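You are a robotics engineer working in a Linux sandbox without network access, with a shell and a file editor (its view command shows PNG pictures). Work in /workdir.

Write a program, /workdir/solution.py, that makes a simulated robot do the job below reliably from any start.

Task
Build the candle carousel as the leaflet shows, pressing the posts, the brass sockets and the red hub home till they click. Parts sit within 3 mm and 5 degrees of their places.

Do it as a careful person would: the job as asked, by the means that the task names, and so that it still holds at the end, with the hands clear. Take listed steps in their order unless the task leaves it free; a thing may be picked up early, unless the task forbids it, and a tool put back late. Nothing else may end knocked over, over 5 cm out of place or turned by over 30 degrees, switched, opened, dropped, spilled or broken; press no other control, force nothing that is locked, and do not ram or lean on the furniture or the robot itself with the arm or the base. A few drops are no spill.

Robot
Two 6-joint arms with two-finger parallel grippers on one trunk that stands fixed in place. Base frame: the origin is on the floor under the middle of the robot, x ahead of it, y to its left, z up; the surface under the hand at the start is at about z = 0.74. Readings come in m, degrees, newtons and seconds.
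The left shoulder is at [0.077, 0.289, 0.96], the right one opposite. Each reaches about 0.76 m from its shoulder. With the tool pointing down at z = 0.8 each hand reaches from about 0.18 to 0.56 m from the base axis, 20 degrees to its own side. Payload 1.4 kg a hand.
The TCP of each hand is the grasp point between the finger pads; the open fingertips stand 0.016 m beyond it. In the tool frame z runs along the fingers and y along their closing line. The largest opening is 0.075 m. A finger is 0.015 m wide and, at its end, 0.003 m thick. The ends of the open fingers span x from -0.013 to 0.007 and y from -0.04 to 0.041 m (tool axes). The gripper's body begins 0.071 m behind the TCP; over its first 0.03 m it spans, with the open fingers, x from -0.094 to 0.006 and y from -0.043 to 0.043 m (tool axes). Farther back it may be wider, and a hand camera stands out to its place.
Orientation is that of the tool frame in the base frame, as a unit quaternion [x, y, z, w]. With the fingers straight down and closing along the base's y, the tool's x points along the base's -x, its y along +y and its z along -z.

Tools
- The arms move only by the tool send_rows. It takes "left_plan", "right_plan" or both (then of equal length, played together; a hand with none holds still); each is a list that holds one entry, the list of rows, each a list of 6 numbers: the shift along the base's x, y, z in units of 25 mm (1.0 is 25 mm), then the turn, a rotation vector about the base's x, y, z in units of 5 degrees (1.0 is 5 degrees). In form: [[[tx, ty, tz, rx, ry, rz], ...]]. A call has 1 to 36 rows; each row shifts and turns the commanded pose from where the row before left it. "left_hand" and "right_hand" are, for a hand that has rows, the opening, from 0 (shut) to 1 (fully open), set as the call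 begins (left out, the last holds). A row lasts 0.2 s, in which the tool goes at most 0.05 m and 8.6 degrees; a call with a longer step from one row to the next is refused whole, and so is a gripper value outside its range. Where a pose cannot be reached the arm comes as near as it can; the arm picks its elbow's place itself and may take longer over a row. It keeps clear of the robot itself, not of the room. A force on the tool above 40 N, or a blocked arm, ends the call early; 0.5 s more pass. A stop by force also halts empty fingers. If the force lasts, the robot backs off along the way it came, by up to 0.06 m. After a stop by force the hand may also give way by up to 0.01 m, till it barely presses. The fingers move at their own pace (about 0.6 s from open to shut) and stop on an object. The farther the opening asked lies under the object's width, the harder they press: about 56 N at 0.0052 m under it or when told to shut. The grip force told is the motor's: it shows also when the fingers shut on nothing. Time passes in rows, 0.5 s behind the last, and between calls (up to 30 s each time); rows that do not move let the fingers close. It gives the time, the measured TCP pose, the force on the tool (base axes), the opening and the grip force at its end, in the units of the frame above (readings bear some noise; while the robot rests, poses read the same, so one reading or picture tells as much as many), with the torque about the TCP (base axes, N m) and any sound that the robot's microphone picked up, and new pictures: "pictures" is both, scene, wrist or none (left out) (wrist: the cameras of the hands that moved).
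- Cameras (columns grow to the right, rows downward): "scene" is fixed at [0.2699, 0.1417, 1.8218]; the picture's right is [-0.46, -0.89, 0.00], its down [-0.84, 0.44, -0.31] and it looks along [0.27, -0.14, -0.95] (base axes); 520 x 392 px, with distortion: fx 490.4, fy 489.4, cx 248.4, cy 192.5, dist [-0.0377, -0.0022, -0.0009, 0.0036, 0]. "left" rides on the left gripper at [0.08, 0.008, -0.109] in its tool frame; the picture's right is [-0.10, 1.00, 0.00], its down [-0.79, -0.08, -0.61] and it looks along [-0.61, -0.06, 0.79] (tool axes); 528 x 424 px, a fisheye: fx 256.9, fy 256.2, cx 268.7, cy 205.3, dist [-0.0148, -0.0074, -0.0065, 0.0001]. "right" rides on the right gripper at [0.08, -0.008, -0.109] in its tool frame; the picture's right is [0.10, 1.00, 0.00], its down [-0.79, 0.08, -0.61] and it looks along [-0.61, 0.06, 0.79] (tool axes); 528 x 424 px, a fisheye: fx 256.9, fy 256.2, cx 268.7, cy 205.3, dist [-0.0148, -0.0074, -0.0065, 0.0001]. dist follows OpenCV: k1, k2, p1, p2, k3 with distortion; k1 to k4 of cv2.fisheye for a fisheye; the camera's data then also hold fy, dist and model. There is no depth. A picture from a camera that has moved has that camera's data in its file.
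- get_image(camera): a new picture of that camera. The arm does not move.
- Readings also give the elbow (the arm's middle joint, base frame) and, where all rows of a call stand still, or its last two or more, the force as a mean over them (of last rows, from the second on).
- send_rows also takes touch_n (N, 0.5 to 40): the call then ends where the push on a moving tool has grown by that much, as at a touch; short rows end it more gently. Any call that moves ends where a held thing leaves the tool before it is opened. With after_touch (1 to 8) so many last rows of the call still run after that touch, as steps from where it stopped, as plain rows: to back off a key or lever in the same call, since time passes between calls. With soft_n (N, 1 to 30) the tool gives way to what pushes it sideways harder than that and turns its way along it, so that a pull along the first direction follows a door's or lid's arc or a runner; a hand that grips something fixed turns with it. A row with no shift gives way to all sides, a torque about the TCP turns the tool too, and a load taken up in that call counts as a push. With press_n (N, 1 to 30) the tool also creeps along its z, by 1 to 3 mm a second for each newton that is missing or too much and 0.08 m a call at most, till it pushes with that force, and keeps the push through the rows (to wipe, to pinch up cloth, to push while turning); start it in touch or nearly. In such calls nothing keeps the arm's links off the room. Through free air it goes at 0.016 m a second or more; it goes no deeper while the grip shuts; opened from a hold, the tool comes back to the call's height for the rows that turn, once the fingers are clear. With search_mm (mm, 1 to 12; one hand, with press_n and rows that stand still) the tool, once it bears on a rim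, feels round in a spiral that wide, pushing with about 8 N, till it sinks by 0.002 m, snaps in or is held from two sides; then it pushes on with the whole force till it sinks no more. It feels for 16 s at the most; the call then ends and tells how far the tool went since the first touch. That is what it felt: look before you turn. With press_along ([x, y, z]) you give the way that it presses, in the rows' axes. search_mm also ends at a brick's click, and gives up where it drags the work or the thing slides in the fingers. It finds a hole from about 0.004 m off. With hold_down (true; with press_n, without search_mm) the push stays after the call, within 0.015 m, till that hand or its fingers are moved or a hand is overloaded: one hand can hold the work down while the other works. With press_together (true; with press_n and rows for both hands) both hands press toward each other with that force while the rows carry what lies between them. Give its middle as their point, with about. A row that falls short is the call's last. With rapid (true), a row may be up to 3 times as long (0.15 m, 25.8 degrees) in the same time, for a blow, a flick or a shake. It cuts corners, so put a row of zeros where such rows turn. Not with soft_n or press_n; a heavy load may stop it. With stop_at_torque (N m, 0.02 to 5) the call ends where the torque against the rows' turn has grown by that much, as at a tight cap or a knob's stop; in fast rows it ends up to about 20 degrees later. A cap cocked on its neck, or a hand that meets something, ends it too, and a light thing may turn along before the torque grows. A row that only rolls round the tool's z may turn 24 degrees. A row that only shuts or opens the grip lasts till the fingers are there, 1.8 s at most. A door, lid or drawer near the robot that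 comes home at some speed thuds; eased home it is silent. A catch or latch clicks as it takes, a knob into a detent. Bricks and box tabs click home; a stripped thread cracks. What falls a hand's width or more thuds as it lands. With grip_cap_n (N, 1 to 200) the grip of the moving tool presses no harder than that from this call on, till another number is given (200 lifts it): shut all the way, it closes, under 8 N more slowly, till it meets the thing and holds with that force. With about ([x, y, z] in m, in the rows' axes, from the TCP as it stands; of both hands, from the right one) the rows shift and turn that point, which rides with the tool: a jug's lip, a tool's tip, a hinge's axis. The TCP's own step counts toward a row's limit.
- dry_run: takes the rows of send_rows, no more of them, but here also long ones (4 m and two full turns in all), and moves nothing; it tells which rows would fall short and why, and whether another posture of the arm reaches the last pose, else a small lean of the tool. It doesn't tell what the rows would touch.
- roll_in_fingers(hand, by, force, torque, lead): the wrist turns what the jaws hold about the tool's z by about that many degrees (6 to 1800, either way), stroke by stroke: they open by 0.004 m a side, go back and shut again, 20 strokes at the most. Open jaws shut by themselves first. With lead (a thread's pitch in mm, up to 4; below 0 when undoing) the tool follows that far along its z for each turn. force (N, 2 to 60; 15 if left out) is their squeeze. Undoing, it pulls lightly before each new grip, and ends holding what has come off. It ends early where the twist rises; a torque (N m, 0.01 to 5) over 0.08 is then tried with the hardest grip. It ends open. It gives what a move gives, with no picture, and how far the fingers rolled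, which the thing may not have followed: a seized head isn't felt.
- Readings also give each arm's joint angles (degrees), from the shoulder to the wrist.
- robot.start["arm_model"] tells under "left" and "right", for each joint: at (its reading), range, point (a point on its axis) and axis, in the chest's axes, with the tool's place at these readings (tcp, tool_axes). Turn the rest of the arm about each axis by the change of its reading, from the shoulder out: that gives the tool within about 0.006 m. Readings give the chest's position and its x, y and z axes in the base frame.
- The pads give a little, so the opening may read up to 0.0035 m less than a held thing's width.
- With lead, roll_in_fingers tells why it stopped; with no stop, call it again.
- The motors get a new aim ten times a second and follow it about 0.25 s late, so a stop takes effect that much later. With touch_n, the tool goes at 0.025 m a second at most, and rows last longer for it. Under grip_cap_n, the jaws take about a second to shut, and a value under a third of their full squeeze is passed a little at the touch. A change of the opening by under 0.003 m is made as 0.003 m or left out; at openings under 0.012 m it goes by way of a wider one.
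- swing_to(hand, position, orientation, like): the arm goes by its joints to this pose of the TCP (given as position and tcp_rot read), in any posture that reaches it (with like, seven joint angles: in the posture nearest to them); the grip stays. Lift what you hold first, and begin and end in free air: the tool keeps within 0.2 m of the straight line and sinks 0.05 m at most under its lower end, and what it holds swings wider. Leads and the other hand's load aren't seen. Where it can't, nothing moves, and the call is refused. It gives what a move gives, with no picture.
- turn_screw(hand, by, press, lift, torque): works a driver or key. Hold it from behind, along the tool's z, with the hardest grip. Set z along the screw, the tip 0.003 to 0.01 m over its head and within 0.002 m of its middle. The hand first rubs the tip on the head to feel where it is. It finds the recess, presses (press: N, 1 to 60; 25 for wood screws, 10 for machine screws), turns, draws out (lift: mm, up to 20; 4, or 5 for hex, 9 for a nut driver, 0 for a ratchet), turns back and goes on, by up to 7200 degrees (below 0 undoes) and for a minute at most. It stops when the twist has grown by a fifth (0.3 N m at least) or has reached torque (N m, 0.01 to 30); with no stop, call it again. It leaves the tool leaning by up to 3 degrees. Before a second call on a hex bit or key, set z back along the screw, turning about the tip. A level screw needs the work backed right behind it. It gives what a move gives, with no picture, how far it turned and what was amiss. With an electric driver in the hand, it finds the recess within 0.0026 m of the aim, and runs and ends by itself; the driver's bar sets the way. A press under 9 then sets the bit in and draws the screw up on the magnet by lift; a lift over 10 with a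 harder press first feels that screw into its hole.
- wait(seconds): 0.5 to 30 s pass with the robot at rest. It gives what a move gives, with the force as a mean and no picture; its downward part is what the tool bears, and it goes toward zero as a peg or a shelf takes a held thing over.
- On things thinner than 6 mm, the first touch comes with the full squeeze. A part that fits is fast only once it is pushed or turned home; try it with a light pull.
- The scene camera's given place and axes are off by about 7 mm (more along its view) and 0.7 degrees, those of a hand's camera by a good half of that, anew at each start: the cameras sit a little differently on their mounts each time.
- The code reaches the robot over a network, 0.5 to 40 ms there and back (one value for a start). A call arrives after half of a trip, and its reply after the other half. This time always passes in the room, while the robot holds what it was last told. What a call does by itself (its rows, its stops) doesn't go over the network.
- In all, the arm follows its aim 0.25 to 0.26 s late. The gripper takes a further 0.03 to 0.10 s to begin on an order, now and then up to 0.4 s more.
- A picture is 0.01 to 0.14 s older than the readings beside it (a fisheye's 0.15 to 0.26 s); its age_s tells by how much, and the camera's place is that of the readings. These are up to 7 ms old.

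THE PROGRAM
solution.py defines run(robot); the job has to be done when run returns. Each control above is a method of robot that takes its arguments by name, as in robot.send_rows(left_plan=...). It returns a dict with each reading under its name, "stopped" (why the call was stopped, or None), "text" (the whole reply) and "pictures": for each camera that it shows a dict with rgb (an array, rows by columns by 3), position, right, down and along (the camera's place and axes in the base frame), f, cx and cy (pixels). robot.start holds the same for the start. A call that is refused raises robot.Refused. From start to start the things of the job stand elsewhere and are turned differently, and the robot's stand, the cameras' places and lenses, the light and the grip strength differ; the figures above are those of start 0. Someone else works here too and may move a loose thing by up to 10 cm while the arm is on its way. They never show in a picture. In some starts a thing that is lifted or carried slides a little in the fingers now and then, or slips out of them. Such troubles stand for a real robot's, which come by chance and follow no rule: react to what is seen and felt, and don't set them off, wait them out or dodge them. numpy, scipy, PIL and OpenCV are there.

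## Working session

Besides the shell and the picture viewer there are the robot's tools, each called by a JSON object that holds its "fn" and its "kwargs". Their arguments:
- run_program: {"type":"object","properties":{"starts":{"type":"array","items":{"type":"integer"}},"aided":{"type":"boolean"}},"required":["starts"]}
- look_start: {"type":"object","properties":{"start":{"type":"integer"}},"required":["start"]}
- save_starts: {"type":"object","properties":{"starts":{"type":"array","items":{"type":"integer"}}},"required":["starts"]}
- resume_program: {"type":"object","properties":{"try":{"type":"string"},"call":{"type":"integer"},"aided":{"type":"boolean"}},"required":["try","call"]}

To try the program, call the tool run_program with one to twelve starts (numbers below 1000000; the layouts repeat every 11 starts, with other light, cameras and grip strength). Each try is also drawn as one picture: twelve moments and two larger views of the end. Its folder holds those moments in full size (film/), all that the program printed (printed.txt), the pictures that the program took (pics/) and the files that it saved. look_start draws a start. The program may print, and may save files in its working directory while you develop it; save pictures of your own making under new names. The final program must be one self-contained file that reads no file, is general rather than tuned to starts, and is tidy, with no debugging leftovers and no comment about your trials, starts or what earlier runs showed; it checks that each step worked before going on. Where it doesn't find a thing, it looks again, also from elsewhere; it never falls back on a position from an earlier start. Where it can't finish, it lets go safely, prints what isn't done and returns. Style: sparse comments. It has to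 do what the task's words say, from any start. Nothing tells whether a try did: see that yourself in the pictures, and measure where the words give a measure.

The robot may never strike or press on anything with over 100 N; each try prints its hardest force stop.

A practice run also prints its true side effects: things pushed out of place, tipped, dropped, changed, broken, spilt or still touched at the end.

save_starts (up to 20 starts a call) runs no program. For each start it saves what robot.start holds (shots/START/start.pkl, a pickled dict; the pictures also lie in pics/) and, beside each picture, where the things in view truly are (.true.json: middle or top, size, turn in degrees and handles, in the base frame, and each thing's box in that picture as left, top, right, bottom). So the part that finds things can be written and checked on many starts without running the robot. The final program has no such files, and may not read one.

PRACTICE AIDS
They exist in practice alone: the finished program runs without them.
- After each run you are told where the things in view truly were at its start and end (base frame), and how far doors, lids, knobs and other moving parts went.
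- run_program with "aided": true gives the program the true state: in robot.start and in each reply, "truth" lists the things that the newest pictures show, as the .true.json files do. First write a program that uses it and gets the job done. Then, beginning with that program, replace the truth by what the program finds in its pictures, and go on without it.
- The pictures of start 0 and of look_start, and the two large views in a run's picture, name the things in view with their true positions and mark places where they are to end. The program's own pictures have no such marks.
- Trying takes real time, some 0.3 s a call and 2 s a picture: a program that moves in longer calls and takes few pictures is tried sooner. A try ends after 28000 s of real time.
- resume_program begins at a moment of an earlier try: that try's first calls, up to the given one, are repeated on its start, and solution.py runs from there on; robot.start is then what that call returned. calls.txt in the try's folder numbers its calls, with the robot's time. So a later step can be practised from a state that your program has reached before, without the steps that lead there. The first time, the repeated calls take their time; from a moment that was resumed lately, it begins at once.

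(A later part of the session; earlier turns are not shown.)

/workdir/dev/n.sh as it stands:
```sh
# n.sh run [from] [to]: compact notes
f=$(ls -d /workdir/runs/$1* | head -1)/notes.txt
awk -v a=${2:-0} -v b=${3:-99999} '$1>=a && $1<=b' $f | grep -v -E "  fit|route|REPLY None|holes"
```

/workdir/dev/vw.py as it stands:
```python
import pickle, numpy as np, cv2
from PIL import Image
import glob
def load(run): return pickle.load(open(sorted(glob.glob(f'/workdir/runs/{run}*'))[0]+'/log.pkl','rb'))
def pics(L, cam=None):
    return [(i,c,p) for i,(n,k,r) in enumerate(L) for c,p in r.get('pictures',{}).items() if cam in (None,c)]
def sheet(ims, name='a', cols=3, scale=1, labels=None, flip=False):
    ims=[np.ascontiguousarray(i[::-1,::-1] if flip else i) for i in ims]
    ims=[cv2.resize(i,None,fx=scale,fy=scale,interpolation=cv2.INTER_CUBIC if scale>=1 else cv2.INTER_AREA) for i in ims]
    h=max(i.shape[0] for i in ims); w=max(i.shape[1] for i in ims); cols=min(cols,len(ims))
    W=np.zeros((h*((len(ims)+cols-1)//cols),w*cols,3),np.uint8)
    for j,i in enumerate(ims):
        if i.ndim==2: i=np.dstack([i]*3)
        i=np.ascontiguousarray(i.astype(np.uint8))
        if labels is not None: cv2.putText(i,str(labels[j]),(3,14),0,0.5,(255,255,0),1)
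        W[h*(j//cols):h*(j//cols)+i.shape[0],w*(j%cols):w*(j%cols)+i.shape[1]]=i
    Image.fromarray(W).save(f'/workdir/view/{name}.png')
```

```bash
cd /workdir; cat src/70_job.py
```

```text
# ---------------------------------------------------------------- taking and fitting

BEST_PLACE, BEST_YAW = np.array([0.46, -0.01]), 3 * DEG
SPIN_AT = {'tree': np.array([0, 0, 17.5]) * MM, 'vane': np.array([14, 0, 15]) * MM}


def grips_for(kind, pitches=range(24, 62, 4), rolls=(0,), backs=(0,)):
    """Tool poses in a part's frame: as the fingers come, once they have squared the part, and how each is liked."""
    best, options = 28 if kind.press else 38, []
    for (i, at), pitch, roll, back in product(enumerate(kind.grips), pitches, rolls if kind.turns else (0,), backs):
        tool, square = tool_turn(0.0, pitch * DEG) @ pose(-PAD - UP * (kind.back + back * MM)), 90 * round(roll / 90)
        dislike = 0.06 * min(abs(pitch - best), 40) + 0.5 * i + 0.2 * back + 0.04 * abs(roll - square)
        options.append((*(place(*at) @ pose(turn=(r * DEG, 0, 0)) @ tool for r in (roll, square)), -dislike * MM))
    return [np.array(column) for column in zip(*options)]


def lying_grips(kind):
    return grips_for(kind, [*range(-52, -23, 4), *range(24, 74, 4)], (0, -15, 15, -30, 30), (0, 2.5, 5))


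class Fitter(Bench):
    """The handling of one part."""

    def __init__(self, robot):
        super().__init__(robot)
        self.pressed, self.drawn_to = set(), None

    # -------------------------------------------------------- planning

    def rate(self, arm, part, at, grips, rise, press=False, span=60):
        """For each grip, the best of the part's equal turns at a pose: its merit and the part's pose."""
        kind = KINDS[part.kind]
        bearing = heading(at[:3, 3] - arm.chain.points[0]) - heading(at[:3, 0])
        turns = np.array(kind.turns or np.arange(-span, span + 1, 10))
        spots = at @ pose(turn=np.outer(turns * DEG + (0 if kind.turns else bearing), UP))
        tools = (spots[None] @ grips[:, None]).reshape(-1, 4, 4)
        merit, k = np.full(len(tools), -1.0), np.flatnonzero(tools[:, 2, 2] < -0.2)
        if len(k):
            (q, reach), (high, high_reach) = arm.posture(tools[k]), arm.posture(shifted(tools[k], UP * rise))
            commands = q - arm.error(q)
            reach = np.min([reach, high_reach, (arm.leeway(commands) / (2 * MM) + 1) * DEG], 0)
            ease = -0.003 * np.abs(q[:, 4] - np.pi / 2) - 0.008 * ramp(high[:, 2], 60 * DEG, 20 * DEG)
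            if press:
                # The command of a hard push lies far beyond the tool.
                reach = np.minimum(reach, 72 * DEG - q[:, 3])
                ease -= 0.4 * np.maximum(0.012 - arm.leeway(commands + arm.give(arm.chain.jacobian(q), -28 * UP)), 0)
            ease -= 0.005 * ramp(reach, 12 * DEG, 3 * DEG)
            k, q, high, ease = (a[reach > 3 * DEG] for a in (k, q, high, ease))
        if len(k):
            with left_out(part, self.fence):
                gaps = [arm.room(q + (high - q) * t, kind.opening, cap=0.016) for t in (0, 0.5, 1)]
            merit[k] = ease + np.min(gaps, 0) + 0.3 * np.mean(gaps, 0)
        merit = merit.reshape(len(grips), -1)
        points = apply(inverse(grips), np.vstack([s.balls[:, :3] for s in part.solids]))
        own = np.min([s.distance(points).min(1) for s in arm.solids], 0)
        return np.minimum(merit.max(1), own + 0.005), spots[merit.argmax(1)]

    def plan(self, arm, part, goal, press=False):
        """The grip, in the part's frame, that leaves most room both where the part is and at its goal; and that room."""
        kind, lying = KINDS[part.kind], part.pose()[2, 2] < 0.97
        (grips, held, liking), span = (lying_grips(kind), 180) if lying else (grips_for(kind), 60)
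        taking, spots = self.rate(arm, part, part.pose(), grips, 0.03, span=span)
        fitting, k = np.full(len(grips), -1.0), taking >= min(taking.max(), -5 * MM)
        fitting[k] = self.rate(arm, part, goal, held[k], kind.depth + 0.015, press, span)[0]
        taking = np.minimum(taking, 4 * MM if lying else 1)
        i = (np.minimum(taking, fitting) + 0.2 * (taking + fitting) + liking).argmax()
        note('plan', part.kind, i, taking[i] * 1000, fitting[i] * 1000)
        return inverse(part.pose()) @ spots[i] @ grips[i], min(taking[i], fitting[i])

    def aim(self, arm, part, host, seat):
        """The seat, turned to suit the grip that the hand has; None if no turn suits it."""
        kind, grip = KINDS[part.kind], inverse(part.local())
        ahead = place(yaw=0 if kind.turns else -heading(-grip[:3, 0]) / DEG)
        press = kind.press and host.rides_on(self.base)
        for span, least in ((60, 0), (180, -6 * MM)):
            merit, spots = self.rate(arm, part, host.pose() @ seat, (ahead @ grip)[None], kind.depth + 0.015, press, span)
            note('aim', merit * 1000)
            if merit[0] > least:
                return inverse(host.pose()) @ spots[0] @ ahead

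    def way_in(self, arm, poses):
        """Postures for these tool poses, led by the roomy one from which a straight line goes to the first."""
        q, reach = arm.posture(np.array(poses))
        if reach.min() < -2 * DEG:
            raise Trouble(f'the {arm.side} arm cannot reach that far')
        return np.vstack([arm.way_out(q[0], arm.room), q])

    # -------------------------------------------------------- taking

    def grasp(self, arm, part, grip):
        kind, home = KINDS[part.kind], self.root(part)

        def above(height):
            return shifted(part.pose() @ grip, UP * height)

        arm.withdraw()
        arm.set_width(kind.opening)
        self.go(arm, self.way_in(arm, [above(0.022), above(0)]))
        self.look(arm.side, part)
        seen = self.shares.get(part, 0.4)
        arm.line(above(0.022))
        self.look(arm.side, part)
        if max(seen, self.shares.get(part, 0.4)) < 0.3:
            self.lose(part)
            raise Trouble(f'the {part.kind} is not in its place')
        arm.settle(above(0.02), PAD, np.array([1, 1, 0.2, 0.05, 0.05, 0.05]), 2 * MM)
        arm.line(above(0.001), 0.03)
        for height in (0, 1.5 * MM, 3 * MM):
            self.look(arm.side, part)
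            arm.settle(above(height), PAD, np.array([1, 1, 0.7, 0.04, 0.04, 0.04]), 1 * MM)
            note('grip miss', arm.miss(above(0), PAD) * U)
            held = inverse(arm.pose()) @ part.pose()
            arm.set_width(0)
            note('width', arm.width)
            if abs(arm.width + MM - kind.width) < (3 * MM if home is not part else 0.5 * kind.width + 2 * MM):
                break
            arm.set_width(kind.opening)
            home.loosen(spread(2, 0, 0, 1))
        else:
            raise Trouble(f'the {part.kind} was not gripped')
        # The pads centre the part and square it to themselves.
        spot = min((np.array(at[:3]) * MM for at in kind.grips), key=lambda at: norm(at - apply(grip, PAD)))
        across = np.round(0.72 * grip[:3, 1]) if kind.turns else held[1, :3] * [1, 1, 0]
        square = pose(turn=np.cross(held[:3, :3] @ unit(across), [0, 1, 0])) @ held
        part.put(arm, shifted(square, apply(held, spot) * [1, 0, 1] - apply(square, spot)),
                 spread(0, 0, 0, 3 * (part.kind in HOLE_PERIOD)))
        self.slide(part)
        if home is not part:
            home.loosen(spread(2, 0, 0, 1))

    def draw_vane(self, arm, part, seat):
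        """Eases a vane's peg out of the rack. A drooping vane jams there, so its blade is raised first."""
        rack, start, peg = self.things['rack'], arm.pose(), part.pose() @ place(z=-8)
        for tilt in (3, 4.5, 2, 3.5, 5.5):
            upright = peg @ pose(turn=(0, -tilt * DEG, 0)) @ inverse(peg) @ start
            arm.line(shifted(upright, UP * MM), 0.01, free=False)
            arm.line(shifted(upright, UP * 0.013), 0.015, free=False)
            saved, spot = self.world.save(), apply(inverse(rack.pose()), peg[:3, 3])
            rack.loosen(spread(3, 4, 2, 2))
            self.fit(self.shot(arm.side), rack.group())
            rise = apply(rack.pose(), spot)[2] - peg[2, 3]
            self.world.restore(saved)
            note('drawn', tilt, rise * 1000, arm.miss(upright, PAD) * U)
            if rise < 4 * MM:
                return
            arm.line(start, 0.015, free=False)
        self.release(arm, part, rack, seat)
        raise Trouble('the vane sticks in the rack')

    def take(self, arm, part, grip):
        source, seat = part.parent, part.local()
        self.grasp(arm, part, grip)
        height = arm.pose()[2, 3] + max(0.032, (KINDS[part.kind].depth + 0.01) * source.rides_on(self.base))
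        if source is self.things['rack']:
            self.draw_vane(arm, part, seat)
        arm.line(shifted(arm.pose(), UP * (height - arm.pose()[2, 3])), 0.03, free=False)
        self.look(arm.side, part)
        note('in hand', self.world.x[part.k] * U, self.shares.get(part))

    # -------------------------------------------------------- fitting

    def jostle(self, host, amount=1.0):
        """Allows for the host's having been touched."""
        self.root(host).loosen(spread(1, 0, 0, 0.5) * amount)
        if host.rides_on(self.turntable):
            self.turntable.loosen(spread(0.2, 0, 0.4, 3) * amount)

    def release(self, arm, part, host, seat):
        kind = KINDS[part.kind]
        part.put(host, seat, spread(0.5, 3, 2, 4 if part.kind in HOLE_PERIOD or kind.turns else 0))
        arm.set_width(kind.opening)
        self.jostle(host, 2)
        arm.line(shifted(arm.pose(), UP * 0.032), 0.04)

    def insert(self, arm, part, host, seat):
        kind, building = KINDS[part.kind], host.rides_on(self.base)
        weights, press = np.array([1, 1, 0, 0.015, 0.015, kind.lever]), kind.press and building

        def goal(height):
            return shifted(host.pose() @ seat, UP * height) @ inverse(part.local())

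        def tip():
            return apply(part.local(), UP * kind.tip)

        def miss(height):
            return arm.miss(goal(height), tip())

        def firm():
            return apply(inverse(part.local()), PAD)[2] < part.corners()[:, 2].max() + 2.5 * MM

        def look(both):
            self.world.focus = apply(host.pose() @ seat, UP * (kind.tip + kind.depth + 0.005))
            self.look(arm.side, host, part)
            seen = self.shares.get(part, 0)
            if both and watched:
                if part.parent is arm:
                    self.slide(part, 0.4)
                self.look(arm.other.side, host, part)
            return max(seen, self.shares.get(part, 0))

        def hover(gate, height):
            back = arm.fall(tip())[:3] * [1, 1, 0] * min(height, 8 * MM)
            arm.line(shifted(goal(gate + height), -back), 0.03, free=miss(gate)[2] < -2 * MM)

        def line_up(gate, bias):
            for i in range(5):
                look(both=i % 2 == 0)
                off = miss(gate - 0.7 * MM)
                aside = norm((off + arm.fall(tip()) * off[2] + np.r_[bias, 0, 0, 0]) * weights)
                note('hover', off * U, aside * 1000)
                if aside > 5 * MM or norm(off[3:5]) > 2.5 * DEG or not 1.5 * MM < -off[2] < 10 * MM:
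                    hover(gate, 13 * MM)
                    hover(gate, 5 * MM)
                    continue
                arm.settle(shifted(goal(gate - 0.7 * MM), bias), tip(), weights, 0.45 * MM, falling=True)
                if aside < 1.1 * MM:
                    break
            off = miss(gate)
            return -0.012 < off[2] < 0 and norm((off + arm.fall(tip()) * off[2])[:2]) < 3.5 * MM

        def enter(gate):
            note('aligned', (miss(gate) + arm.fall(tip()) * (miss(gate)[2] - 0.7 * MM)) * U, miss(gate)[2] * 1000)
            arm.dip(tip(), (4.5 if gate == kind.gates[-1] else 9) * MM - miss(gate)[2])
            note('dip', miss(gate) * U)
            if miss(gate)[2] < 3 * MM and firm():
                arm.wiggle(tip())
                note('wiggle', miss(gate) * U)
            for force in (19, 27) if press else (8,):
                if (1 if force > 20 else 0) * MM < miss(gate)[2] < 3.5 * MM and firm() and not arm.clicked:
                    arm.push(tip(), force)
                    note('pushed', miss(gate) * U)
            self.jostle(host)
            return arm.clicked or miss(gate)[2] > 3.5 * MM

        def pass_gate(gate):
            for attempt in range(7):
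                hover(gate, 5 * MM)
                bias = (0.5 + 0.15 * attempt) * MM * (attempt > 1) * np.array([np.cos(2.4 * attempt), np.sin(2.4 * attempt), 0])
                if line_up(gate, bias) and enter(gate):
                    return
                self.slide(part, 0.4)
                arm.line(shifted(arm.pose(), UP * max(miss(gate)[2] + 0.012, 0)), 0.03, free=False)
            raise Trouble(f'the {part.kind} does not go in')

        def bring_home():
            if not arm.clicked:
                arm.line(goal(-1.5 * MM), 0.015, free=False)
            note('down', miss(0) * U)
            for force in (19, 25, 30, 35) if press else ():
                if not arm.clicked:
                    arm.push(tip(), force)
            for _ in range(2):
                if not press and miss(0)[2] < -1 * MM:
                    arm.wiggle(tip())
            note('seated', miss(0) * U, self.world.x[part.k] * U)
            if not arm.clicked and miss(0)[2] < -(2 if press else 3.5) * MM:
                raise Trouble(f'the {part.kind} does not go home')

        way = self.way_in(arm, [goal(h) for h in (kind.depth + 0.015, 0, max(kind.depth + 0.015, 0.032), kind.depth + 0.005)])
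        mouth = apply(host.pose() @ seat, UP * (kind.tip + kind.depth))
        marks = mouth + np.array([(0, 0, 2), (0, 0, 6), (12, 0, 8), (-12, 0, 8), (0, 12, 8), (0, -12, 8)]) * MM
        watched = self.watch(arm.other, marks, part, way)
        self.go(arm, way)
        self.slide(part, 0.5)
        look(both=False)
        if norm(miss(kind.depth + 0.015)[:3]) > 0.02:
            arm.line(goal(kind.depth + 0.015))
            look(both=False)
        arm.clicked = False
        try:
            for gate in kind.gates:
                pass_gate(gate)
            # A part that has slid to the fingertips would be squeezed out by a push; it is gripped anew from its hole.
            if firm() or not press:
                bring_home()
        except Trouble:
            if not (press and arm.clicked):
                raise
        if press and (arm.clicked or firm()):
            self.pressed.add(part)
        self.release(arm, part, host, seat)
        seen = look(both=True)
        note('placed', part.kind, self.world.x[part.k] * U, seen, part.pose()[:3, 3] * 1000)
        if seen < 0.35 and not (press and arm.clicked):
            self.lose(part)

    def sits(self, part, host, holes):
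        """Whether a part is seen to sit in one of these places, and was pressed home if it has to be."""
        if not part.known or part.parent is not host:
            return False
        if KINDS[part.kind].press:
            return part in self.pressed
        T = part.local()
        return any(norm(T[:3, 3] - np.array(hole[:3]) * MM) < 3.2 * MM for hole in holes) and T[2, 2] > np.cos(5 * DEG)

    def vacant(self, host, seats, part):
        taken = [b.local()[:3, 3] for b in host.group() if b.parent is host and b is not part]
        return [seat for seat in seats if all(norm((t - seat[:3, 3])[:2]) > 8 * MM or abs(t[2] - seat[2, 3]) > 0.02 for t in taken)]

    def gaps(self, points, apart_from):
        """How far each point is from all that stands on the table."""
        return np.min([s.distance(apply(inverse(b.pose()), points)) for b in self.world.bodies
                       if b.present() and b.rides_on(self.table) and not b.rides_on(apart_from) for s in b.solids if s.hides], 0)

    # -------------------------------------------------------- turning the work to the hands

    def draw_base(self):
        """Slides the base, by its pin or by a part pressed into it, to where both arms reach all of it well."""
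        base, arm, start = self.base, self.arms['right'], self.base.pose()
        if self.drawn_to is not None and norm(start[:3, 3] - self.drawn_to) < 0.03:
            return
        offsets = np.stack(np.meshgrid(*[np.linspace(-0.08, 0.08, 33)] * 2), -1).reshape(-1, 2)
        shifts = np.c_[BEST_PLACE + offsets - start[:2, 3], np.zeros(len(offsets))]
        track = start[:3, 3] + UP * 0.01 + np.linspace(0, 1, 9)[:, None, None] * shifts
        gaps = self.gaps(track, base) - base.solids[0].radius
        cost = norm(offsets * [1.5, 1], axis=1) + 2 * np.maximum(0.04 - gaps[-1], 0) + (gaps.min(0) < min(gaps[0, 0] - MM, 0.012))
        shift, turn = shifts[cost.argmin()], np.clip(BEST_YAW - wrap(heading(start[:3, 0])), -10 * DEG, 10 * DEG)
        handles = [b for b in base.group() if b.parent is base and b.kind in ('post', 'socket')]
        handles = handles if self.turntable.parent is base else [self.pin]
        if cost.min() < 1 and (norm(shift) > 0.02 or abs(turn) > 8 * DEG):
            end, plans = shifted(start, shift) @ pose(turn=UP * turn), []
            for handle in handles:
                grips = grips_for(KINDS[handle.kind])[0]
                merit, spots = self.rate(arm, handle, handle.pose(), grips, 0.03)
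                tools = inverse(start) @ spots @ grips
                q, reach = arm.posture(end @ tools)
                with supposed(base, self.table, self.level(end)), left_out(handle, self.fence):
                    merit = np.where(reach > 3 * DEG, np.minimum(merit, arm.room(q, KINDS[handle.kind].opening)), -1)
                plans.append((merit.max(), handle, tools[merit.argmax()]))
            room, handle, tool = max(plans, key=lambda plan: plan[0])
            note('draw', shift * 1000, turn / DEG, handle.kind, room * 1000)
            if room > 0:
                self.drag(arm, handle, inverse(handle.local()) @ tool, end)
        self.drawn_to = base.pose()[:3, 3]

    def drag(self, arm, handle, grip, end):
        base, seat = self.base, handle.local()
        self.grasp(arm, handle, grip)
        hold = inverse(arm.pose()) @ base.pose()
        goal = end @ inverse(hold)
        try:
            arm.line(goal, 0.03, free=False, force=2 * unit(arm.miss(goal, PAD)[:3]))
            arm.send(arm.idle(arm.q)[None])
        finally:
            base.put(self.table, self.level(handle.pose() @ inverse(seat)), spread(4, 0.2, 0.1, 5), seat)
            handle.put(base, seat, spread(0.2, 0.2, 0.3, 0))
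        arm.set_width(KINDS[handle.kind].opening)
        arm.line(shifted(arm.pose(), UP * 0.032), 0.04)
        self.look(arm.side, base)
        note('base now', self.world.x[base.k] * U, base.pose()[:3, 3] * 1000, heading(base.pose()[:3, 0]) / DEG)

    def spin(self, arm, host, turn, ideal):
        """Turns the turntable by up to `turn`, with the open fingers either side of a tree or a vane."""
        rotor, handles = self.turntable, [b for b in host.group() if b.parent is host and b.known and b.kind in SPIN_AT]
        if not handles:
            return False
        kind, point = KINDS[handles[0].kind], SPIN_AT[handles[0].kind]
        opening = kind.width + (0.009 if host is rotor else 0.016)

        def tools(angle, k):
            spots = np.array([apply(h.pose(), point) for h in handles]) - host.pose()[:3, 3]
            yaw = ideal + np.pi * (host is rotor) + share[k] * (wrap(heading(spots[which[k]].T) - ideal) + angle)
            return shifted(tool_turn(yaw, pitch[k]), host.pose()[:3, 3] + apply(pose(turn=UP * angle), spots[which[k]])) @ pose(-PAD)

        radius = norm(apply(handles[0].local(), point)[:2])
        lag = np.sign(turn) * (0.7 * (opening - kind.width) + 2 * MM) / radius
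        which, pitch, share = (a.ravel() for a in np.meshgrid(range(len(handles)), np.arange(40, 62, 5) * DEG, (0.3, 0.5, 0.7)))
        alive, least, nominal, reached = np.arange(len(which)), np.ones(len(which)), rotor.nominal, 0
        for angle in np.linspace(0, turn + lag, int(abs(turn + lag) / (6 * DEG)) + 2):
            q, reach = arm.posture(np.concatenate([tools(angle, alive), shifted(tools(angle, alive), UP * 0.025)]))
            rotor.nominal = nominal @ pose(turn=UP * angle)
            with left_out(self.fence):
                gaps = np.where(reach > 4 * DEG, arm.room(q, opening, cap=0.01), -1).reshape(2, -1).min(0)
            rotor.nominal = nominal
            if gaps.max() < 2 * MM:
                break
            least[alive] = np.minimum(least[alive], gaps)
            alive, reached = alive[gaps >= 2 * MM], angle
        note('spin', turn / DEG, reached / DEG, lag / DEG, least[alive].max() * 1000)
        if abs(reached) < abs(lag) + 12 * DEG:
            return False
        k = alive[[(least[alive] + 0.002 * share[alive]).argmax()]]
        self.park(arm.other)
        arm.withdraw()
        arm.set_width(opening)
        self.go(arm, self.way_in(arm, [shifted(tools(0, k)[0], UP * 0.025)]))
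        self.look(arm.side, host)
        arm.line(shifted(tools(0, k)[0], UP * 0.025))
        self.look(arm.side, host)
        arm.settle(shifted(tools(0, k)[0], UP * 0.025), PAD, np.array([1, 1, 0.2, 0.05, 0.05, 0.05]), 1.5 * MM)
        arm.line(tools(0, k)[0], 0.03)
        arm.glide(np.concatenate([tools(reached * t, k) for t in eased(abs(reached) / (25 * DEG))]))
        arm.line(tools(reached - 0.7 * lag, k)[0], 0.02)
        rotor.put(rotor.parent, rotor.local() @ pose(turn=UP * (reached - lag)), spread(0.3, 0.3, 0.5, 7))
        self.jostle(host)
        arm.line(shifted(arm.pose(), UP * 0.028), 0.04)
        self.look(arm.side, host)
        note('spun', self.world.x[rotor.k] * U)
        return True

    def present(self, arm, part, host, holes):
        """Turns one of the empty holes to where the arm reaches it well, and gives its seat."""
        if len(holes) == 1:
            return place(*holes[0])
        if host is self.turntable:
            ideal, slack, limit = heading(self.base.pose()[:3, 0]) + 175 * DEG, 35 * DEG, 60 * DEG
        else:
            ideal, slack, limit = heading(host.pose()[:3, 3] - arm.chain.points[0]) - 8 * DEG, 15 * DEG, 40 * DEG
        seats = self.vacant(host, [place(*hole) for hole in holes], part)
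        for spins_left in range(3 * (part.parent is not arm), -1, -1):
            turns = np.array([wrap(ideal - heading(host.pose()[:3, :3] @ (s[:3, 3] * [1, 1, 0]))) for s in seats])
            i = (np.abs(turns) - 0.3 * turns * (np.abs(turns) > limit)).argmin()
            note('present', turns / DEG)
            if abs(turns[i]) < slack or not spins_left or not self.spin(arm, host, turns[i], ideal):
                return seats[i]
```

```bash
cd /workdir; cat src/80_run.py; cat dev/wrap.py dev/mk.sh dev/res.py dev/rp.py
```

```text
# ---------------------------------------------------------------- the job

def resting(part, down):
    """The pose in which a part lies over the origin with this direction of its own pointing down."""
    down = unit(np.array(down, float))
    T = pose(turn=unit(np.cross(down, -UP) + [0, 1e-6, 0]) * np.arccos(-down[2]))
    corners = apply(T, part.corners())
    return shifted(T, -np.r_[(corners.min(0) + corners.max(0))[:2] / 2, corners[:, 2].min()])


class Job(Fitter):
    """The leaflet's steps, and what to do when one of them goes wrong."""

    def __init__(self, robot):
        super().__init__(robot)
        self.fitted = set()

    def steps(self):
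        """Each part, what it goes on, and the places open to it."""
        stock, base = self.stock, self.base
        return [*[(part, base, [hole]) for part, hole in zip(stock['post'], POST_HOLES)],
                (self.turntable, base, [(0, 0, 26.6)]),
                *[(part, self.turntable, TREE_HOLES) for part in stock['tree']],
                (self.things['bar'], base, [(0, 0, 152.6)]),
                *[(part, base, [hole]) for part, hole in zip(stock['socket'], SOCKET_HOLES)],
                *[(part, socket, [(0, 0, 5.4)]) for part, socket in zip(stock['candle'], stock['socket'])],
                (self.hub, self.turntable, [(0, 0, 153.5)]),
                *[(part, self.hub, VANE_HOLES) for part in stock['vane']]]

    def free_slots(self, part):
        """The empty places for such a part in the tray or the rack, the nearest first."""
        holder, seats = self.slots.get(part.kind, (self.table, []))
        seats = sorted(self.vacant(holder, seats, part), key=lambda s: norm((holder.pose() @ s - part.pose())[:3, 3]))
        return [(holder, seat) for seat in seats]

    def load(self, arm):
        return next((b for b in self.world.bodies if b.parent is arm and b.kind in KINDS), None)

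    # -------------------------------------------------------- finding a fallen part

    def guesses(self, part, shots, radius):
        """Poses in which the pictures suggest that a part lies, within some way of where it was last."""
        region = part.pose()[[0, 0, 1, 1], 3] + radius * np.array([-1, 1, -1, 1])
        found = []
        for down in KINDS[part.kind].rests:
            T = resting(part, down)
            step = np.clip(0.25 / np.abs(apply(T, part.corners())[:, :2]).max(), 4, 15)
            yaws = np.arange(0, 360, step) if abs(T[2, 2]) < 0.99 or KINDS[part.kind].turns else [0]
            found += [guess for shot in shots for guess in shot.candidates(part, T, region, yaws)]
        note('guesses', len(found), [round(float(score), 2) for score, _ in sorted(found, key=lambda guess: -guess[0])[:30:3]])
        return [inverse(self.table.pose()) @ T for _, T in sorted(found, key=lambda guess: -guess[0])[:40]]

    def discover(self, part, seats, radius):
        """Tries these seats and the likely poses on the table against all three cameras, and keeps the best."""
        shots = [self.scan(name) for name in self.cameras]
        saved = self.world.save()
        best, middle = (0, saved), part.corners().mean(0)
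        for parent, nominal in seats + [(self.table, T) for T in self.guesses(part, shots, radius)]:
            about = pose(middle) @ inverse(pose((0, 0, 0), Rotation.from_matrix(nominal[:3, :3]).as_rotvec()))
            doubt = (spread(5, 1.5, 4, 12), about) if parent is self.table else (spread(0.5, 4, 2, 3), np.eye(4))
            part.put(parent, nominal, *doubt)
            shots.sort(key=lambda shot: norm((shot.camera.pose() - part.pose())[:3, 3]))
            for shot in shots:
                shot.match([part])
            if part.kind in HOLE_PERIOD and nominal[2, 2] > 0.99:
                turn = max((shot.best_turn(part, HOLE_PERIOD[part.kind]) for shot in shots), key=lambda t: t[1])[0]
                part.put(parent, part.local() @ place(yaw=turn), spread(1, 1, 1, 4))
            shares, counts = np.transpose([shot.match([part])[0] for shot in shots])
            merit = (shares - (0.6 if parent is self.table else 0.5)) @ counts - 2
            note('guess', parent.kind, part.pose()[:3, 3] * 1000, part.pose()[:3, 2], shares, counts, merit)
            if merit > best[0]:
                part.loosen(spread(1.5, 1, 2, 3), about)
                best = merit, self.world.save()
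            self.world.restore(saved)
        self.world.restore(best[1])
        note('discovered', part.known, best[0], part.parent.kind, part.pose()[:3, 3] * 1000, part.pose()[:3, 2])
        return part.known

    def peer_at(self, point):
        """Brings a hand's camera over a point."""
        for arm in sorted(self.arms.values(), key=lambda a: norm(point - a.chain.points[0])):
            bearing = heading(point - arm.chain.points[0])
            tools = [shifted(tool_turn(bearing + yaw * DEG, pitch * DEG), point * [1, 1, 0] + UP * (TABLE + height))
                     @ pose((0, 0, 0)) for height in np.arange(0.12, 0.3, 0.04) for yaw in (0, 40, -40) for pitch in (0, 15, 30)]
            tools = [shifted(T, -T[:3, 2] * [1, 1, 0] * (T[2, 3] - TABLE) + T[:3, 0] * [1, 1, 0] * 0.03) for T in tools]
            with suppress(NoWay):
                if self.view(arm, tools):
                    return

    def seek(self, part, host, holes):
        """Looks for a lost part: from where the hands are, then all around the place where it was last."""
        seats = self.free_slots(part) + [(host, s) for s in self.vacant(host, [place(*hole) for hole in holes], part)]
        last = part.local()
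        for i, offset in enumerate([None, (0, 0), (0.08, 0.1), (0.08, -0.1), (-0.08, -0.1), (-0.08, 0.1), (0, 0.24), (0, -0.24)]):
            if i > 1:
                for arm in self.arms.values():
                    self.park(arm)
            if offset:
                self.peer_at(part.pose()[:3, 3] + [*offset, 0])
            if self.discover(part, seats, 0.25 + 0.03 * i) and part.parent is self.table:
                self.peer_at(apply(part.pose(), part.corners().mean(0)))
                part.put(self.table, shifted(np.eye(4), apply(part.local(), part.corners().mean(0))), np.zeros(6))
                self.lose(part)
                self.discover(part, [], 0.035)
            if part.known:
                return
            part.nominal = last
        raise Lost(f'the {part.kind} cannot be found')

    # -------------------------------------------------------- laying a part down

    def clear_spot(self, arm, part):
        """A free place on the table that both this arm and the part's own arm reach."""
        points = np.array([(x, y, TABLE) for x in np.arange(0.32, 0.6, 0.02) for y in np.arange(-0.42, 0.43, 0.02)])
        strain = [abs(norm((points - a.chain.points[0])[:, :2], axis=1) - 0.38) for a in (arm, self.arms[KINDS[part.kind].side])]
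        wanted = 0.06 + np.ptp(part.corners(), axis=0).max() / 2
        return points[(np.minimum(self.gaps(points + UP * 0.01, part), wanted) - 0.3 * np.max(strain, 0)).argmax()]

    def rests_at(self, part, spot):
        return np.array([pose(spot, UP * yaw * DEG) @ resting(part, down) for down in KINDS[part.kind].rests for yaw in range(0, 360, 30)])

    def layings(self, arm, part, grip, rests, count):
        """Postures that set a part down in, or else near to, one of these rests; and how far each is off, the least first."""
        off = np.linspace(0, 1, count) ** 2 * 130 * DEG
        T, middle = rests[RANDOM.integers(len(rests), size=count)], part.corners().mean(0)
        if not KINDS[part.kind].turns:
            T = T @ pose(turn=np.outer(RANDOM.uniform(-np.pi, np.pi, count), UP))
        T = T @ pose(middle, unit(RANDOM.standard_normal((count, 3))) * off[:, None]) @ pose(-middle)
        hand = np.vstack([arm.corners(), *[f.corners() + (0, s * (KINDS[part.kind].width / 2 + 4 * MM), 0)
                                           for f, s in zip(arm.fingers, (-1, 1))]])
        lowest, hand_lowest = apply(T, part.corners())[..., 2].min(1), apply(T @ grip, hand)[..., 2].min(1) + MM
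        tools = shifted(T @ grip, np.outer(TABLE - np.minimum(lowest, hand_lowest), UP))
        k = (tools[:, 2, 2] < -0.3) & (lowest - hand_lowest < 0.012 + 0.006 * off)
        if not k.any():
            return np.zeros((0, 6)), off[k]
        q, reach = arm.posture(tools[k])
        free = (reach > 8 * DEG) & (arm.leeway(q) > 0.012)
        return q[free], off[k][free]

    def lay(self, arm, part, rests):
        opening = arm.width + 0.01
        q = self.layings(arm, part, inverse(part.local()), rests, 3000)[0][:200]
        with left_out(part):
            q = q[arm.room(q, opening, floor=0) > 6 * MM] if len(q) else q
        if not len(q):
            raise Trouble(f'there is no room to lay the {part.kind} down')
        goal = arm.chain.forward(q[0])[0]
        self.go(arm, self.way_in(arm, [shifted(goal, UP * 0.035), goal]))
        arm.line(shifted(goal, UP * 0.015))
        arm.line(goal, 0.02, free=False)
        self.lose(part)
        arm.set_width(opening)
        arm.line(shifted(arm.pose(), UP * 0.02 - arm.pose()[:3, 2] * 0.03), 0.04)
        arm.line(shifted(arm.pose(), UP * 0.03))

    def put_down(self, arm, part):
        """Returns a held part to the tray or the rack, or else to the table."""
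        for holder, seat in self.free_slots(part):
            seat = self.aim(arm, part, holder, seat)
            if seat is not None:
                return self.insert(arm, part, holder, seat)
        self.lay(arm, part, self.rests_at(part, self.clear_spot(arm, part))[:12])

    def turn_over(self, part, goals):
        """Picks a fallen part up any way it can be had, and lays it so that it can be gripped for one of these goals."""
        kind = KINDS[part.kind]
        own, grips, held = self.arms[kind.side], *lying_grips(kind)[:2]
        grips = grips[np.max([self.rate(own, part, T, held, kind.depth + 0.015, span=180)[0] for T in goals], 0) > 2 * MM]
        coming, held, liking = grips_for(kind, range(-180, 180, 15), range(-180, 180, 15), (0, 4))
        for arm in (own, own.other) if len(grips) else ():
            merit, spots = self.rate(arm, part, part.pose(), coming, 0.03, span=180)
            k = np.argsort(-np.minimum(merit, 4 * MM) - liking)[:60]
            k = k[merit[k] > max(min(merit.max(), 4 * MM) - 3 * MM, -3 * MM)]
            if len(k):
                rests = self.rests_at(part, self.clear_spot(arm, part))
                rooms = np.array([min(self.rate(own, part, T, grips, 0.03, span=180)[0].max(), 4 * MM) for T in rests])
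                rests = rests[rooms >= rooms.max() - MM]
                off = [self.layings(arm, part, grip, rests, 400)[1].min(initial=np.pi) for grip in held[k]]
                i = k[np.argmin(np.array(off) - 100 * (np.minimum(merit, 4 * MM) + liking)[k])]
                note('turn over', arm.side, merit[i] * 1000, len(rests), rooms.max() * 1000, min(off) / DEG)
                self.take(arm, part, inverse(part.pose()) @ spots[i] @ coming[i])
                return self.lay(arm, part, rests)
        raise Trouble(f'the {part.kind} lies where it cannot be gripped')

    # -------------------------------------------------------- one step

    def fetch(self, arm, part, goal):
        """Takes a part in a grip that suits its goal, or else brings it to where such a grip can be had."""
        press, slots = KINDS[part.kind].press, self.free_slots(part)
        grip, room = self.plan(arm, part, goal, press)
        by_way_of = None
        for holder, seat in slots:
            if room < 2 * MM:
                with supposed(part, holder, seat):
                    onward = self.plan(arm, part, goal, press)[1]
                other_grip, there = self.plan(arm, part, holder.pose() @ seat) if onward > room + 2 * MM else (None, -1)
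                if min(onward, there) > room + 2 * MM:
                    grip, room, by_way_of = other_grip, min(onward, there), (holder, seat)
        if room < -MM and part.parent is self.table:
            return self.turn_over(part, [goal] + [holder.pose() @ seat for holder, seat in slots[:1]])
        if room < -5 * MM:
            raise NoRoom(f'there is no room to fit the {part.kind}')
        self.take(arm, part, grip)
        seat = by_way_of and self.aim(arm, part, *by_way_of)
        if seat is not None:
            self.insert(arm, part, by_way_of[0], seat)

    def fit_part(self, index):
        for turn in range(7):
            part, host, holes = self.steps()[index]
            arm = self.arms[KINDS[part.kind].side]
            if not part.known:
                self.seek(part, host, holes)
            if self.sits(part, host, holes):
                return self.fitted.add(part)
            if part.parent is arm:
                seat = self.aim(arm, part, host, self.present(arm, part, host, holes))
                if seat is not None:
                    self.insert(arm, part, host, seat)
                    continue
            if part.parent in self.arms.values():
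                self.put_down(part.parent, part)
                continue
            self.draw_base()
            seat = self.present(arm, part, host, holes)
            try:
                self.fetch(arm, part, host.pose() @ seat)
            except NoRoom:
                # Another part of the kind goes first, which frees a place to move this one to.
                queue = self.stock.get(part.kind, [part])
                at = queue.index(part)
                if at + 1 == len(queue) or queue[at + 1] in self.fitted:
                    raise
                queue.insert(at + 1 + turn, queue.pop(at))
        raise Trouble(f'the {part.kind} does not get into its place')

    def recover(self):
        """Gets the hands clear after a mishap and learns anew where everything is."""
        for arm in self.arms.values():
            arm.send(arm.idle(arm.q)[None])
            part = self.load(arm)
            if part and arm.width < 0.4 * KINDS[part.kind].width:
                self.lose(part)
            if arm.gripping and not self.load(arm):
                arm.set_width(arm.width + 0.016)
        for name in self.cameras:
            self.scan(name)
        for arm in self.arms.values():
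            arm.withdraw()
        self.survey()

    def persist(self, action, *args):
        for attempts_left in range(6, -1, -1):
            try:
                if attempts_left < 6:
                    self.recover()
                return action(*args)
            except Trouble as trouble:
                note('TROUBLE', trouble)
                if not attempts_left or isinstance(trouble, Lost):
                    raise

    def inspect(self):
        """Looks the carousel over from both sides, and forgets the loose parts that are not seen in their places."""
        seen = {}
        for arm, way in ((self.arms['left'], 1), (self.arms['right'], -1)):
            tools = [shifted(tool_turn(-way * 50 * DEG, 25 * DEG), self.base.pose()[:3, 3] + np.array([-0.8, way, 0]) * away + UP * 0.2)
                     for away in (0.15, 0.18, 0.21)]
            if self.view(arm, tools):
                self.look(arm.side, self.base)
                seen.update({body: max(share, seen.get(body, 0)) for body, share in self.shares.items()})
        for part in [p for p in self.fitted if p.kind in ('tree', 'candle', 'vane') and seen.get(p, 1) < 0.3]:
            self.fitted.remove(part)
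            self.lose(part)

    def undone(self):
        return [index for index, (part, _, _) in enumerate(self.steps()) if part not in self.fitted]

    def build(self):
        if self.missing:
            self.persist(self.park, self.arms['left'])
            self.persist(self.survey, 6)
        for _ in range(2):
            for index in self.undone():
                self.persist(self.fit_part, index)
            self.persist(self.inspect)
            if not self.undone():
                return

    def clear_away(self):
        """Lets go of whatever the hands hold and takes them out of the way."""
        for arm in self.arms.values():
            with suppress(Trouble):
                self.persist(lambda: self.load(arm) and self.put_down(arm, self.load(arm)))
            with suppress(Trouble):
                if arm.gripping:
                    arm.set_width(arm.width + 0.016)
                self.persist(self.park, arm)


def run(robot):
    job = Job(robot)
    try:
        job.build()
    except Trouble as trouble:
        print('Gave up:', trouble)
    job.clear_away()
    undone = [job.steps()[index][0].kind for index in job.undone()]
    print('Not fitted: ' + ', '.join(undone) if undone else 'The carousel is built.')


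# ---- development wrapper
import sys as _sys, pickle as _pk, time as _tm, os as _os, traceback as _tb, base64 as _b64
_KEYS = ('stopped', 'text', 'taken', 'truth', 'pictures', 'clock', 'wall')
class _Rec:
    def __init__(s, robot, start):
        s.r = robot; s.start = start; s.Refused = robot.Refused; s.log = [('start', {}, start)]; s.n = 0
    def __getattr__(s, name):
        def f(**k):
            r = getattr(s.r, name)(**k); s.n += 1; r['wall'] = _tm.time()
            s.log.append((name, k, {a: ({c: {x: y for x, y in p.items() if x != 'rgb'} for c, p in b.items()} if a == 'pictures' else b) for a, b in r.items() if a != 'text' or r.get('stopped') or 'reach' in b}))
            if r.get('stopped') or any(k not in _KEYS and not k.startswith(('left', 'right', 'chest')) for k in r): note('REPLY', r.get('stopped'), {k: v for k, v in r.items() if k not in _KEYS and not k.startswith(('left', 'right', 'chest'))})
            return r
        return f
_T0 = _tm.time(); _LOG = []; _SNAP = []; _STATE = []; _CK = {}
def _f(v):
    if isinstance(v, (float, np.floating)): return '%.3g' % v
    if isinstance(v, (list, tuple)): return '[' + ' '.join(_f(a) for a in v) + ']'
    if isinstance(v, np.ndarray): return '[' + ' '.join('%.1f' % a if abs(v).max() > 1.5 else '%.2f' % a for a in v.ravel()) + ']'
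    return str(v)
def note(*w):
    if w[0] == 'fit':
        _, shot, bodies, res = w
        if sum(c for s, c in res) < 1: return
        cam = shot.camera.parent.side if shot.camera.parent else 'scene'
        w = ['  fit', cam, ' '.join('%s:%.2f/%d' % (b.kind[:4], s, c) for b, (s, c) in zip(bodies, res) if c > 0), 's%.1f' % getattr(shot, 'surprise', 0)]
        if hasattr(shot, 'last'):
            o, wt, seen, fit = shot.last; _SNAP.append((REC.n, cam, w[2], (o['uv'] + o['normal'] * fit[:, None]).astype('f2'), wt.astype('f2'), o['plain']))
    _LOG.append('%d %s' % (REC.n, ' '.join(_f(a) for a in w))); open('live.txt', 'a').write(_LOG[-1] + '\n')
def _state(W):
    return [(None if b.parent is None else W.bodies.index(b.parent), b.nominal, b.known) for b in W.bodies]
_match = Shot.match
def _m(s, bodies):
    W = s.world; first = not _STATE or _STATE[-1][0] != REC.n
    _STATE.append((REC.n, W.bodies.index(s.camera), [W.bodies.index(b) for b in bodies], W.x.copy(), W.P.astype('f4') if first else None,
                   _state(W), [(b.q, b.play, b.width) for b in W.bodies if b.kind == 'hand'], s.camera.balance, W.focus))
    out = _match(s, bodies); _STATE[-1] += (W.x.copy(),)
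    return out
Shot.match = _m
_ARM = ('q', 'play', 'width', 'breakaway', 'command', 'doubt', 'gripping')
_fit_part = Job.fit_part
def _ids(W, bs): return [W.bodies.index(b) for b in bs]
def _fp(job, index):
    W = job.world; global STEP; STEP = index
    if any(c['done'] == index for c in _CK.values()): return _fit_part(job, index)
    _CK[REC.n] = dict(n=REC.n, missing=_ids(W, job.missing), fitted=_ids(W, job.fitted), pressed=_ids(W, job.pressed), stock={k: _ids(W, v) for k, v in job.stock.items()},
                      drawn_to=job.drawn_to, x=W.x.copy(), P=W.P.copy(), bodies=_state(W), done=index,
                      arms={s: {k: np.copy(getattr(m, k)) if k not in ('width', 'gripping') else getattr(m, k) for k in _ARM} for s, m in job.arms.items()},
                      balance={c: getattr(b, 'balance', None) for c, b in job.cameras.items()}, rnd=RANDOM.bit_generator.state)
    note('STEP', index, job.steps()[index][0].kind, 'cpu %.0f wall %.0f' % (_tm.process_time(), _tm.time() - _T0))
    return _fit_part(job, index)
Job.fit_part = _fp
_init = Job.__init__
def _i(job, robot):
    _init(job, robot)
    if RESUME:
        c, W = RESUME[1], job.world; W.x, W.P = c['x'], c['P']; RANDOM.bit_generator.state = c['rnd']; job.missing = [W.bodies[i] for i in c['missing']]; job.drawn_to = c['drawn_to']
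        if 'fitted' in c:
            job.fitted, job.pressed = ({W.bodies[i] for i in c[k]} for k in ('fitted', 'pressed')); job.stock = {k: [W.bodies[i] for i in v] for k, v in c['stock'].items()}
        else:
            job.fitted = {s[0] for s in job.steps()[:c['done']]}; job.pressed = set(job.fitted)
        for b, (p, nom, kn) in zip(W.bodies, c['bodies']): b.parent, b.nominal, b.known = None if p is None else W.bodies[p], nom, kn
        for s, m in job.arms.items():
            m.__dict__.update(c['arms'][s])
            for f, sg in zip(m.fingers, (-1, 1)): f.nominal = pose((0, sg * m.width / 2, 0))
        for n, b in c['balance'].items():
            if b is not None: job.cameras[n].balance = b
Job.__init__ = _i
RESUME = _pk.loads(_b64.b64decode(RESUME)) if 'RESUME' in globals() else None
_run = run
def run(robot):
    global REC
    REC = _Rec(robot, RESUME[0] if RESUME else robot.start); np.set_printoptions(precision=2, suppress=True, linewidth=190)
    if RESUME: REC.n = RESUME[1]['n']; REC.log += [('', {}, {})] * REC.n
    try: _run(REC)
    except Exception: print(' < '.join(f.name for f in _tb.extract_tb(_sys.exc_info()[2])[::-1][:5]), _tb.format_exc().strip().split('\n')[-1]); open('tb.txt', 'w').write(_tb.format_exc())
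    finally:
        for n, v in dict(log=REC.log, snap=_SNAP, state=_STATE, ck=_CK).items(): _pk.dump(v, open(n + '.pkl', 'wb'))
        open('notes.txt', 'w').write('\n'.join(_LOG) + '\n'); print('cpu %.0f calls %d' % (_tm.process_time(), REC.n))
cd /workdir; cat src/[1-9]*.py $@ dev/wrap.py > solution.py; python3 -c "import solution"
# res.py RUN step [stop]: builds solution.py that resumes at the start of a step
import sys,glob,pickle,base64,os
d=sorted(glob.glob(f'/workdir/runs/{sys.argv[1]}*'))[0]; ck=pickle.load(open(d+'/ck.pkl','rb')); start=pickle.load(open(d+'/log.pkl','rb'))[0][2]
c=next(c for c in ck.values() if c['done']==int(sys.argv[2]))
extra=f"\nRESUME = {base64.b64encode(pickle.dumps((start,c)))!r}\n"
if len(sys.argv)>3: extra+=f"_steps = Job.steps\nJob.steps = lambda s: _steps(s)[:{sys.argv[3]}]\n"
open('/tmp/res.py','w').write(extra); os.system('sh /workdir/dev/mk.sh /tmp/res.py'); print(d.split('/')[-1],'call',c['n'])
from lib import *
class Replay:
    def __init__(s,run):
        run=sorted(glob.glob(f'/workdir/runs/{run}*'))[0].split('/')[-1]
        s.run=run; s.L=load(run); s.S=pickle.load(open(f'/workdir/runs/{run}/state.pkl','rb')); s.snap=pickle.load(open(f'/workdir/runs/{run}/snap.pkl','rb'))
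        fs=[f for f in sorted(glob.glob(f'/workdir/runs/{run}/pics/*.png'),key=lambda f:int(f.split('/')[-1].split('_')[0])) if not f.split('/')[-1].startswith('000')]
        s.files={}
        fs=fs[::-1]
        for i,(n,k,r) in list(enumerate(s.L))[:0:-1]:
            for c in r.get('pictures',{}):
                f=next((f for f in fs if f.endswith(c+'.png')),None)
                if f: fs.remove(f); s.files[i]=(c,f)
        class R: start=s.L[0][2]
        s.job=Job(R)
    def rgb(s,call): return np.array(Image.open(s.files[call][1]).convert('RGB'))
    def state(s,call,after=False):
        st=[t for t in s.S if t[0]<=call][-1] if after else next(t for t in s.S if t[0]>=call)
        n,cam,bodies,x,P,B,H,bal=st[:8]; W=s.job.world; W.focus=st[8] if len(st)>8 else np.zeros(3)
        if after: H=next(t for t in s.S if t[0]>=call)[6]
        W.x=(st[9] if after and len(st)>9 else x).copy(); W.P=None if P is None else P.astype(float)
        if len(B)==len(W.bodies)-1:
            B=[(None if p is None else p+(p>=10),nom,kn) for p,nom,kn in B]; B.insert(10,(None,np.eye(4),True)); bodies=[i+(i>=10) for i in bodies]
        for b,(p,nom,kn) in zip(W.bodies,B): b.parent=None if p is None else W.bodies[p]; b.nominal=nom; b.known=kn
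        for h,(q,play,w) in zip([b for b in W.bodies if b.kind=='hand'],H): h.q,h.play,h.width=q,play,w; h.fingers[0].nominal=pose((0,-w/2,0)); h.fingers[1].nominal=pose((0,w/2,0))
        return [W.bodies[i] for i in bodies]
    def shot(s,call):
        c,f=s.files[call]; p=dict(s.L[call][2]['pictures'][c],rgb=s.rgb(call)); cam=s.job.cameras[c]
        st=next((t for t in s.S if s.job.world.bodies[t[1]] is cam),None)
        if st: cam.balance=st[7]
        return Shot(cam,p)
    def fitted(s,call,scale=1,last=True):
        im=cv2.resize(s.rgb(call),None,fx=scale,fy=scale,interpolation=cv2.INTER_CUBIC)
        for n,cam,label,uv,wt,plain in s.snap:
            if n==call:
                for u,a,pl in zip(uv,wt,plain):
                    cv2.circle(im,tuple(int(v) for v in np.round((u+0.5)*scale-0.5)),1 if scale>2 else 0,(0,255,255) if a>0.5 else (0,0,255) if pl else (255,0,255),-1)
        return im
```

```bash
cd /workdir/dev; export OMP_NUM_THREADS=1; cat lib.py | head -40; ls ../runs | tail -12; sh n.sh 025_start44 476 490 | cut -c1-220; sh n.sh 025_start46 378 392 | cut -c1-220
```

```text
import glob, pickle, sys, os
sys.path.insert(0,'/workdir/dev')
from vw import *
for f in sorted(glob.glob('/workdir/src/[0-9]*.py')): exec(compile(open(f).read(),f,'exec'))
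np.set_printoptions(precision=2,suppress=True,linewidth=190)
def overlay(shot,bodies,scale=2,rgb=None,wire=False):
    im=cv2.resize(shot.lens['rgb'],None,fx=scale,fy=scale,interpolation=cv2.INTER_CUBIC) if rgb is None else rgb
    P=lambda u:tuple(int(v) for v in np.round((np.array(u)+0.5)*scale-0.5))
    if wire:
        for b in bodies:
            for s in b.solids:
                k=s.outline(apply(inverse(b.pose()),shot.camera.pose()[:3,3]))
                for a,c in zip(s.a[k],s.b[k]):
                    uv,ok=shot.project(apply(b.pose(),np.linspace(a,c,8)))
                    for i in range(7):
                        if ok[i] and ok[i+1]: cv2.line(im,P(uv[i]),P(uv[i+1]),(0,255,255),1)
        return im
    o=shot.outline(bodies)
    if o is None: return im
    off,m=shot.edges(o); w=(m*np.exp(-0.5*(off/0.9)**2)).sum(0)
    for u,a,pl in zip(o['uv'],w,o['plain']):
        cv2.circle(im,P(u),1 if scale>2 else 0,(0,255,255) if a>0.1 else (0,0,255) if pl else (255,0,255),-1)
    return im
def truth(r,name): return [t for t in r.get('truth',[]) if name in t['name']]
023_start38
023_start39
023_start40
023_start41
024_start0
025_start42
025_start43
025_start44
025_start45
025_start46
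025_start47
026_start42
477 REPLY stopped in row 9 (right hand): the held thing left the tool; the commanded pose is now the measured one {'stopped in row 9 (right hand)': 'the held thing left the tool; the commanded pose is now the measured on
477 TROUBLE the right arm stopped in row 9 (right hand): the held thing left the tool; the commanded pose is now the measured one
486 TROUBLE the socket is lost
378 REPLY stopped in row 14 (right hand): the held thing left the tool; the commanded pose is now the measured one {'stopped in row 14 (right hand)': 'the held thing left the tool; the commanded pose is now the measured 
378 TROUBLE the right arm stopped in row 14 (right hand): the held thing left the tool; the commanded pose is now the measured one
386 withdraw [15.9 -8.2 35.8]
389 TROUBLE the socket is lost
```

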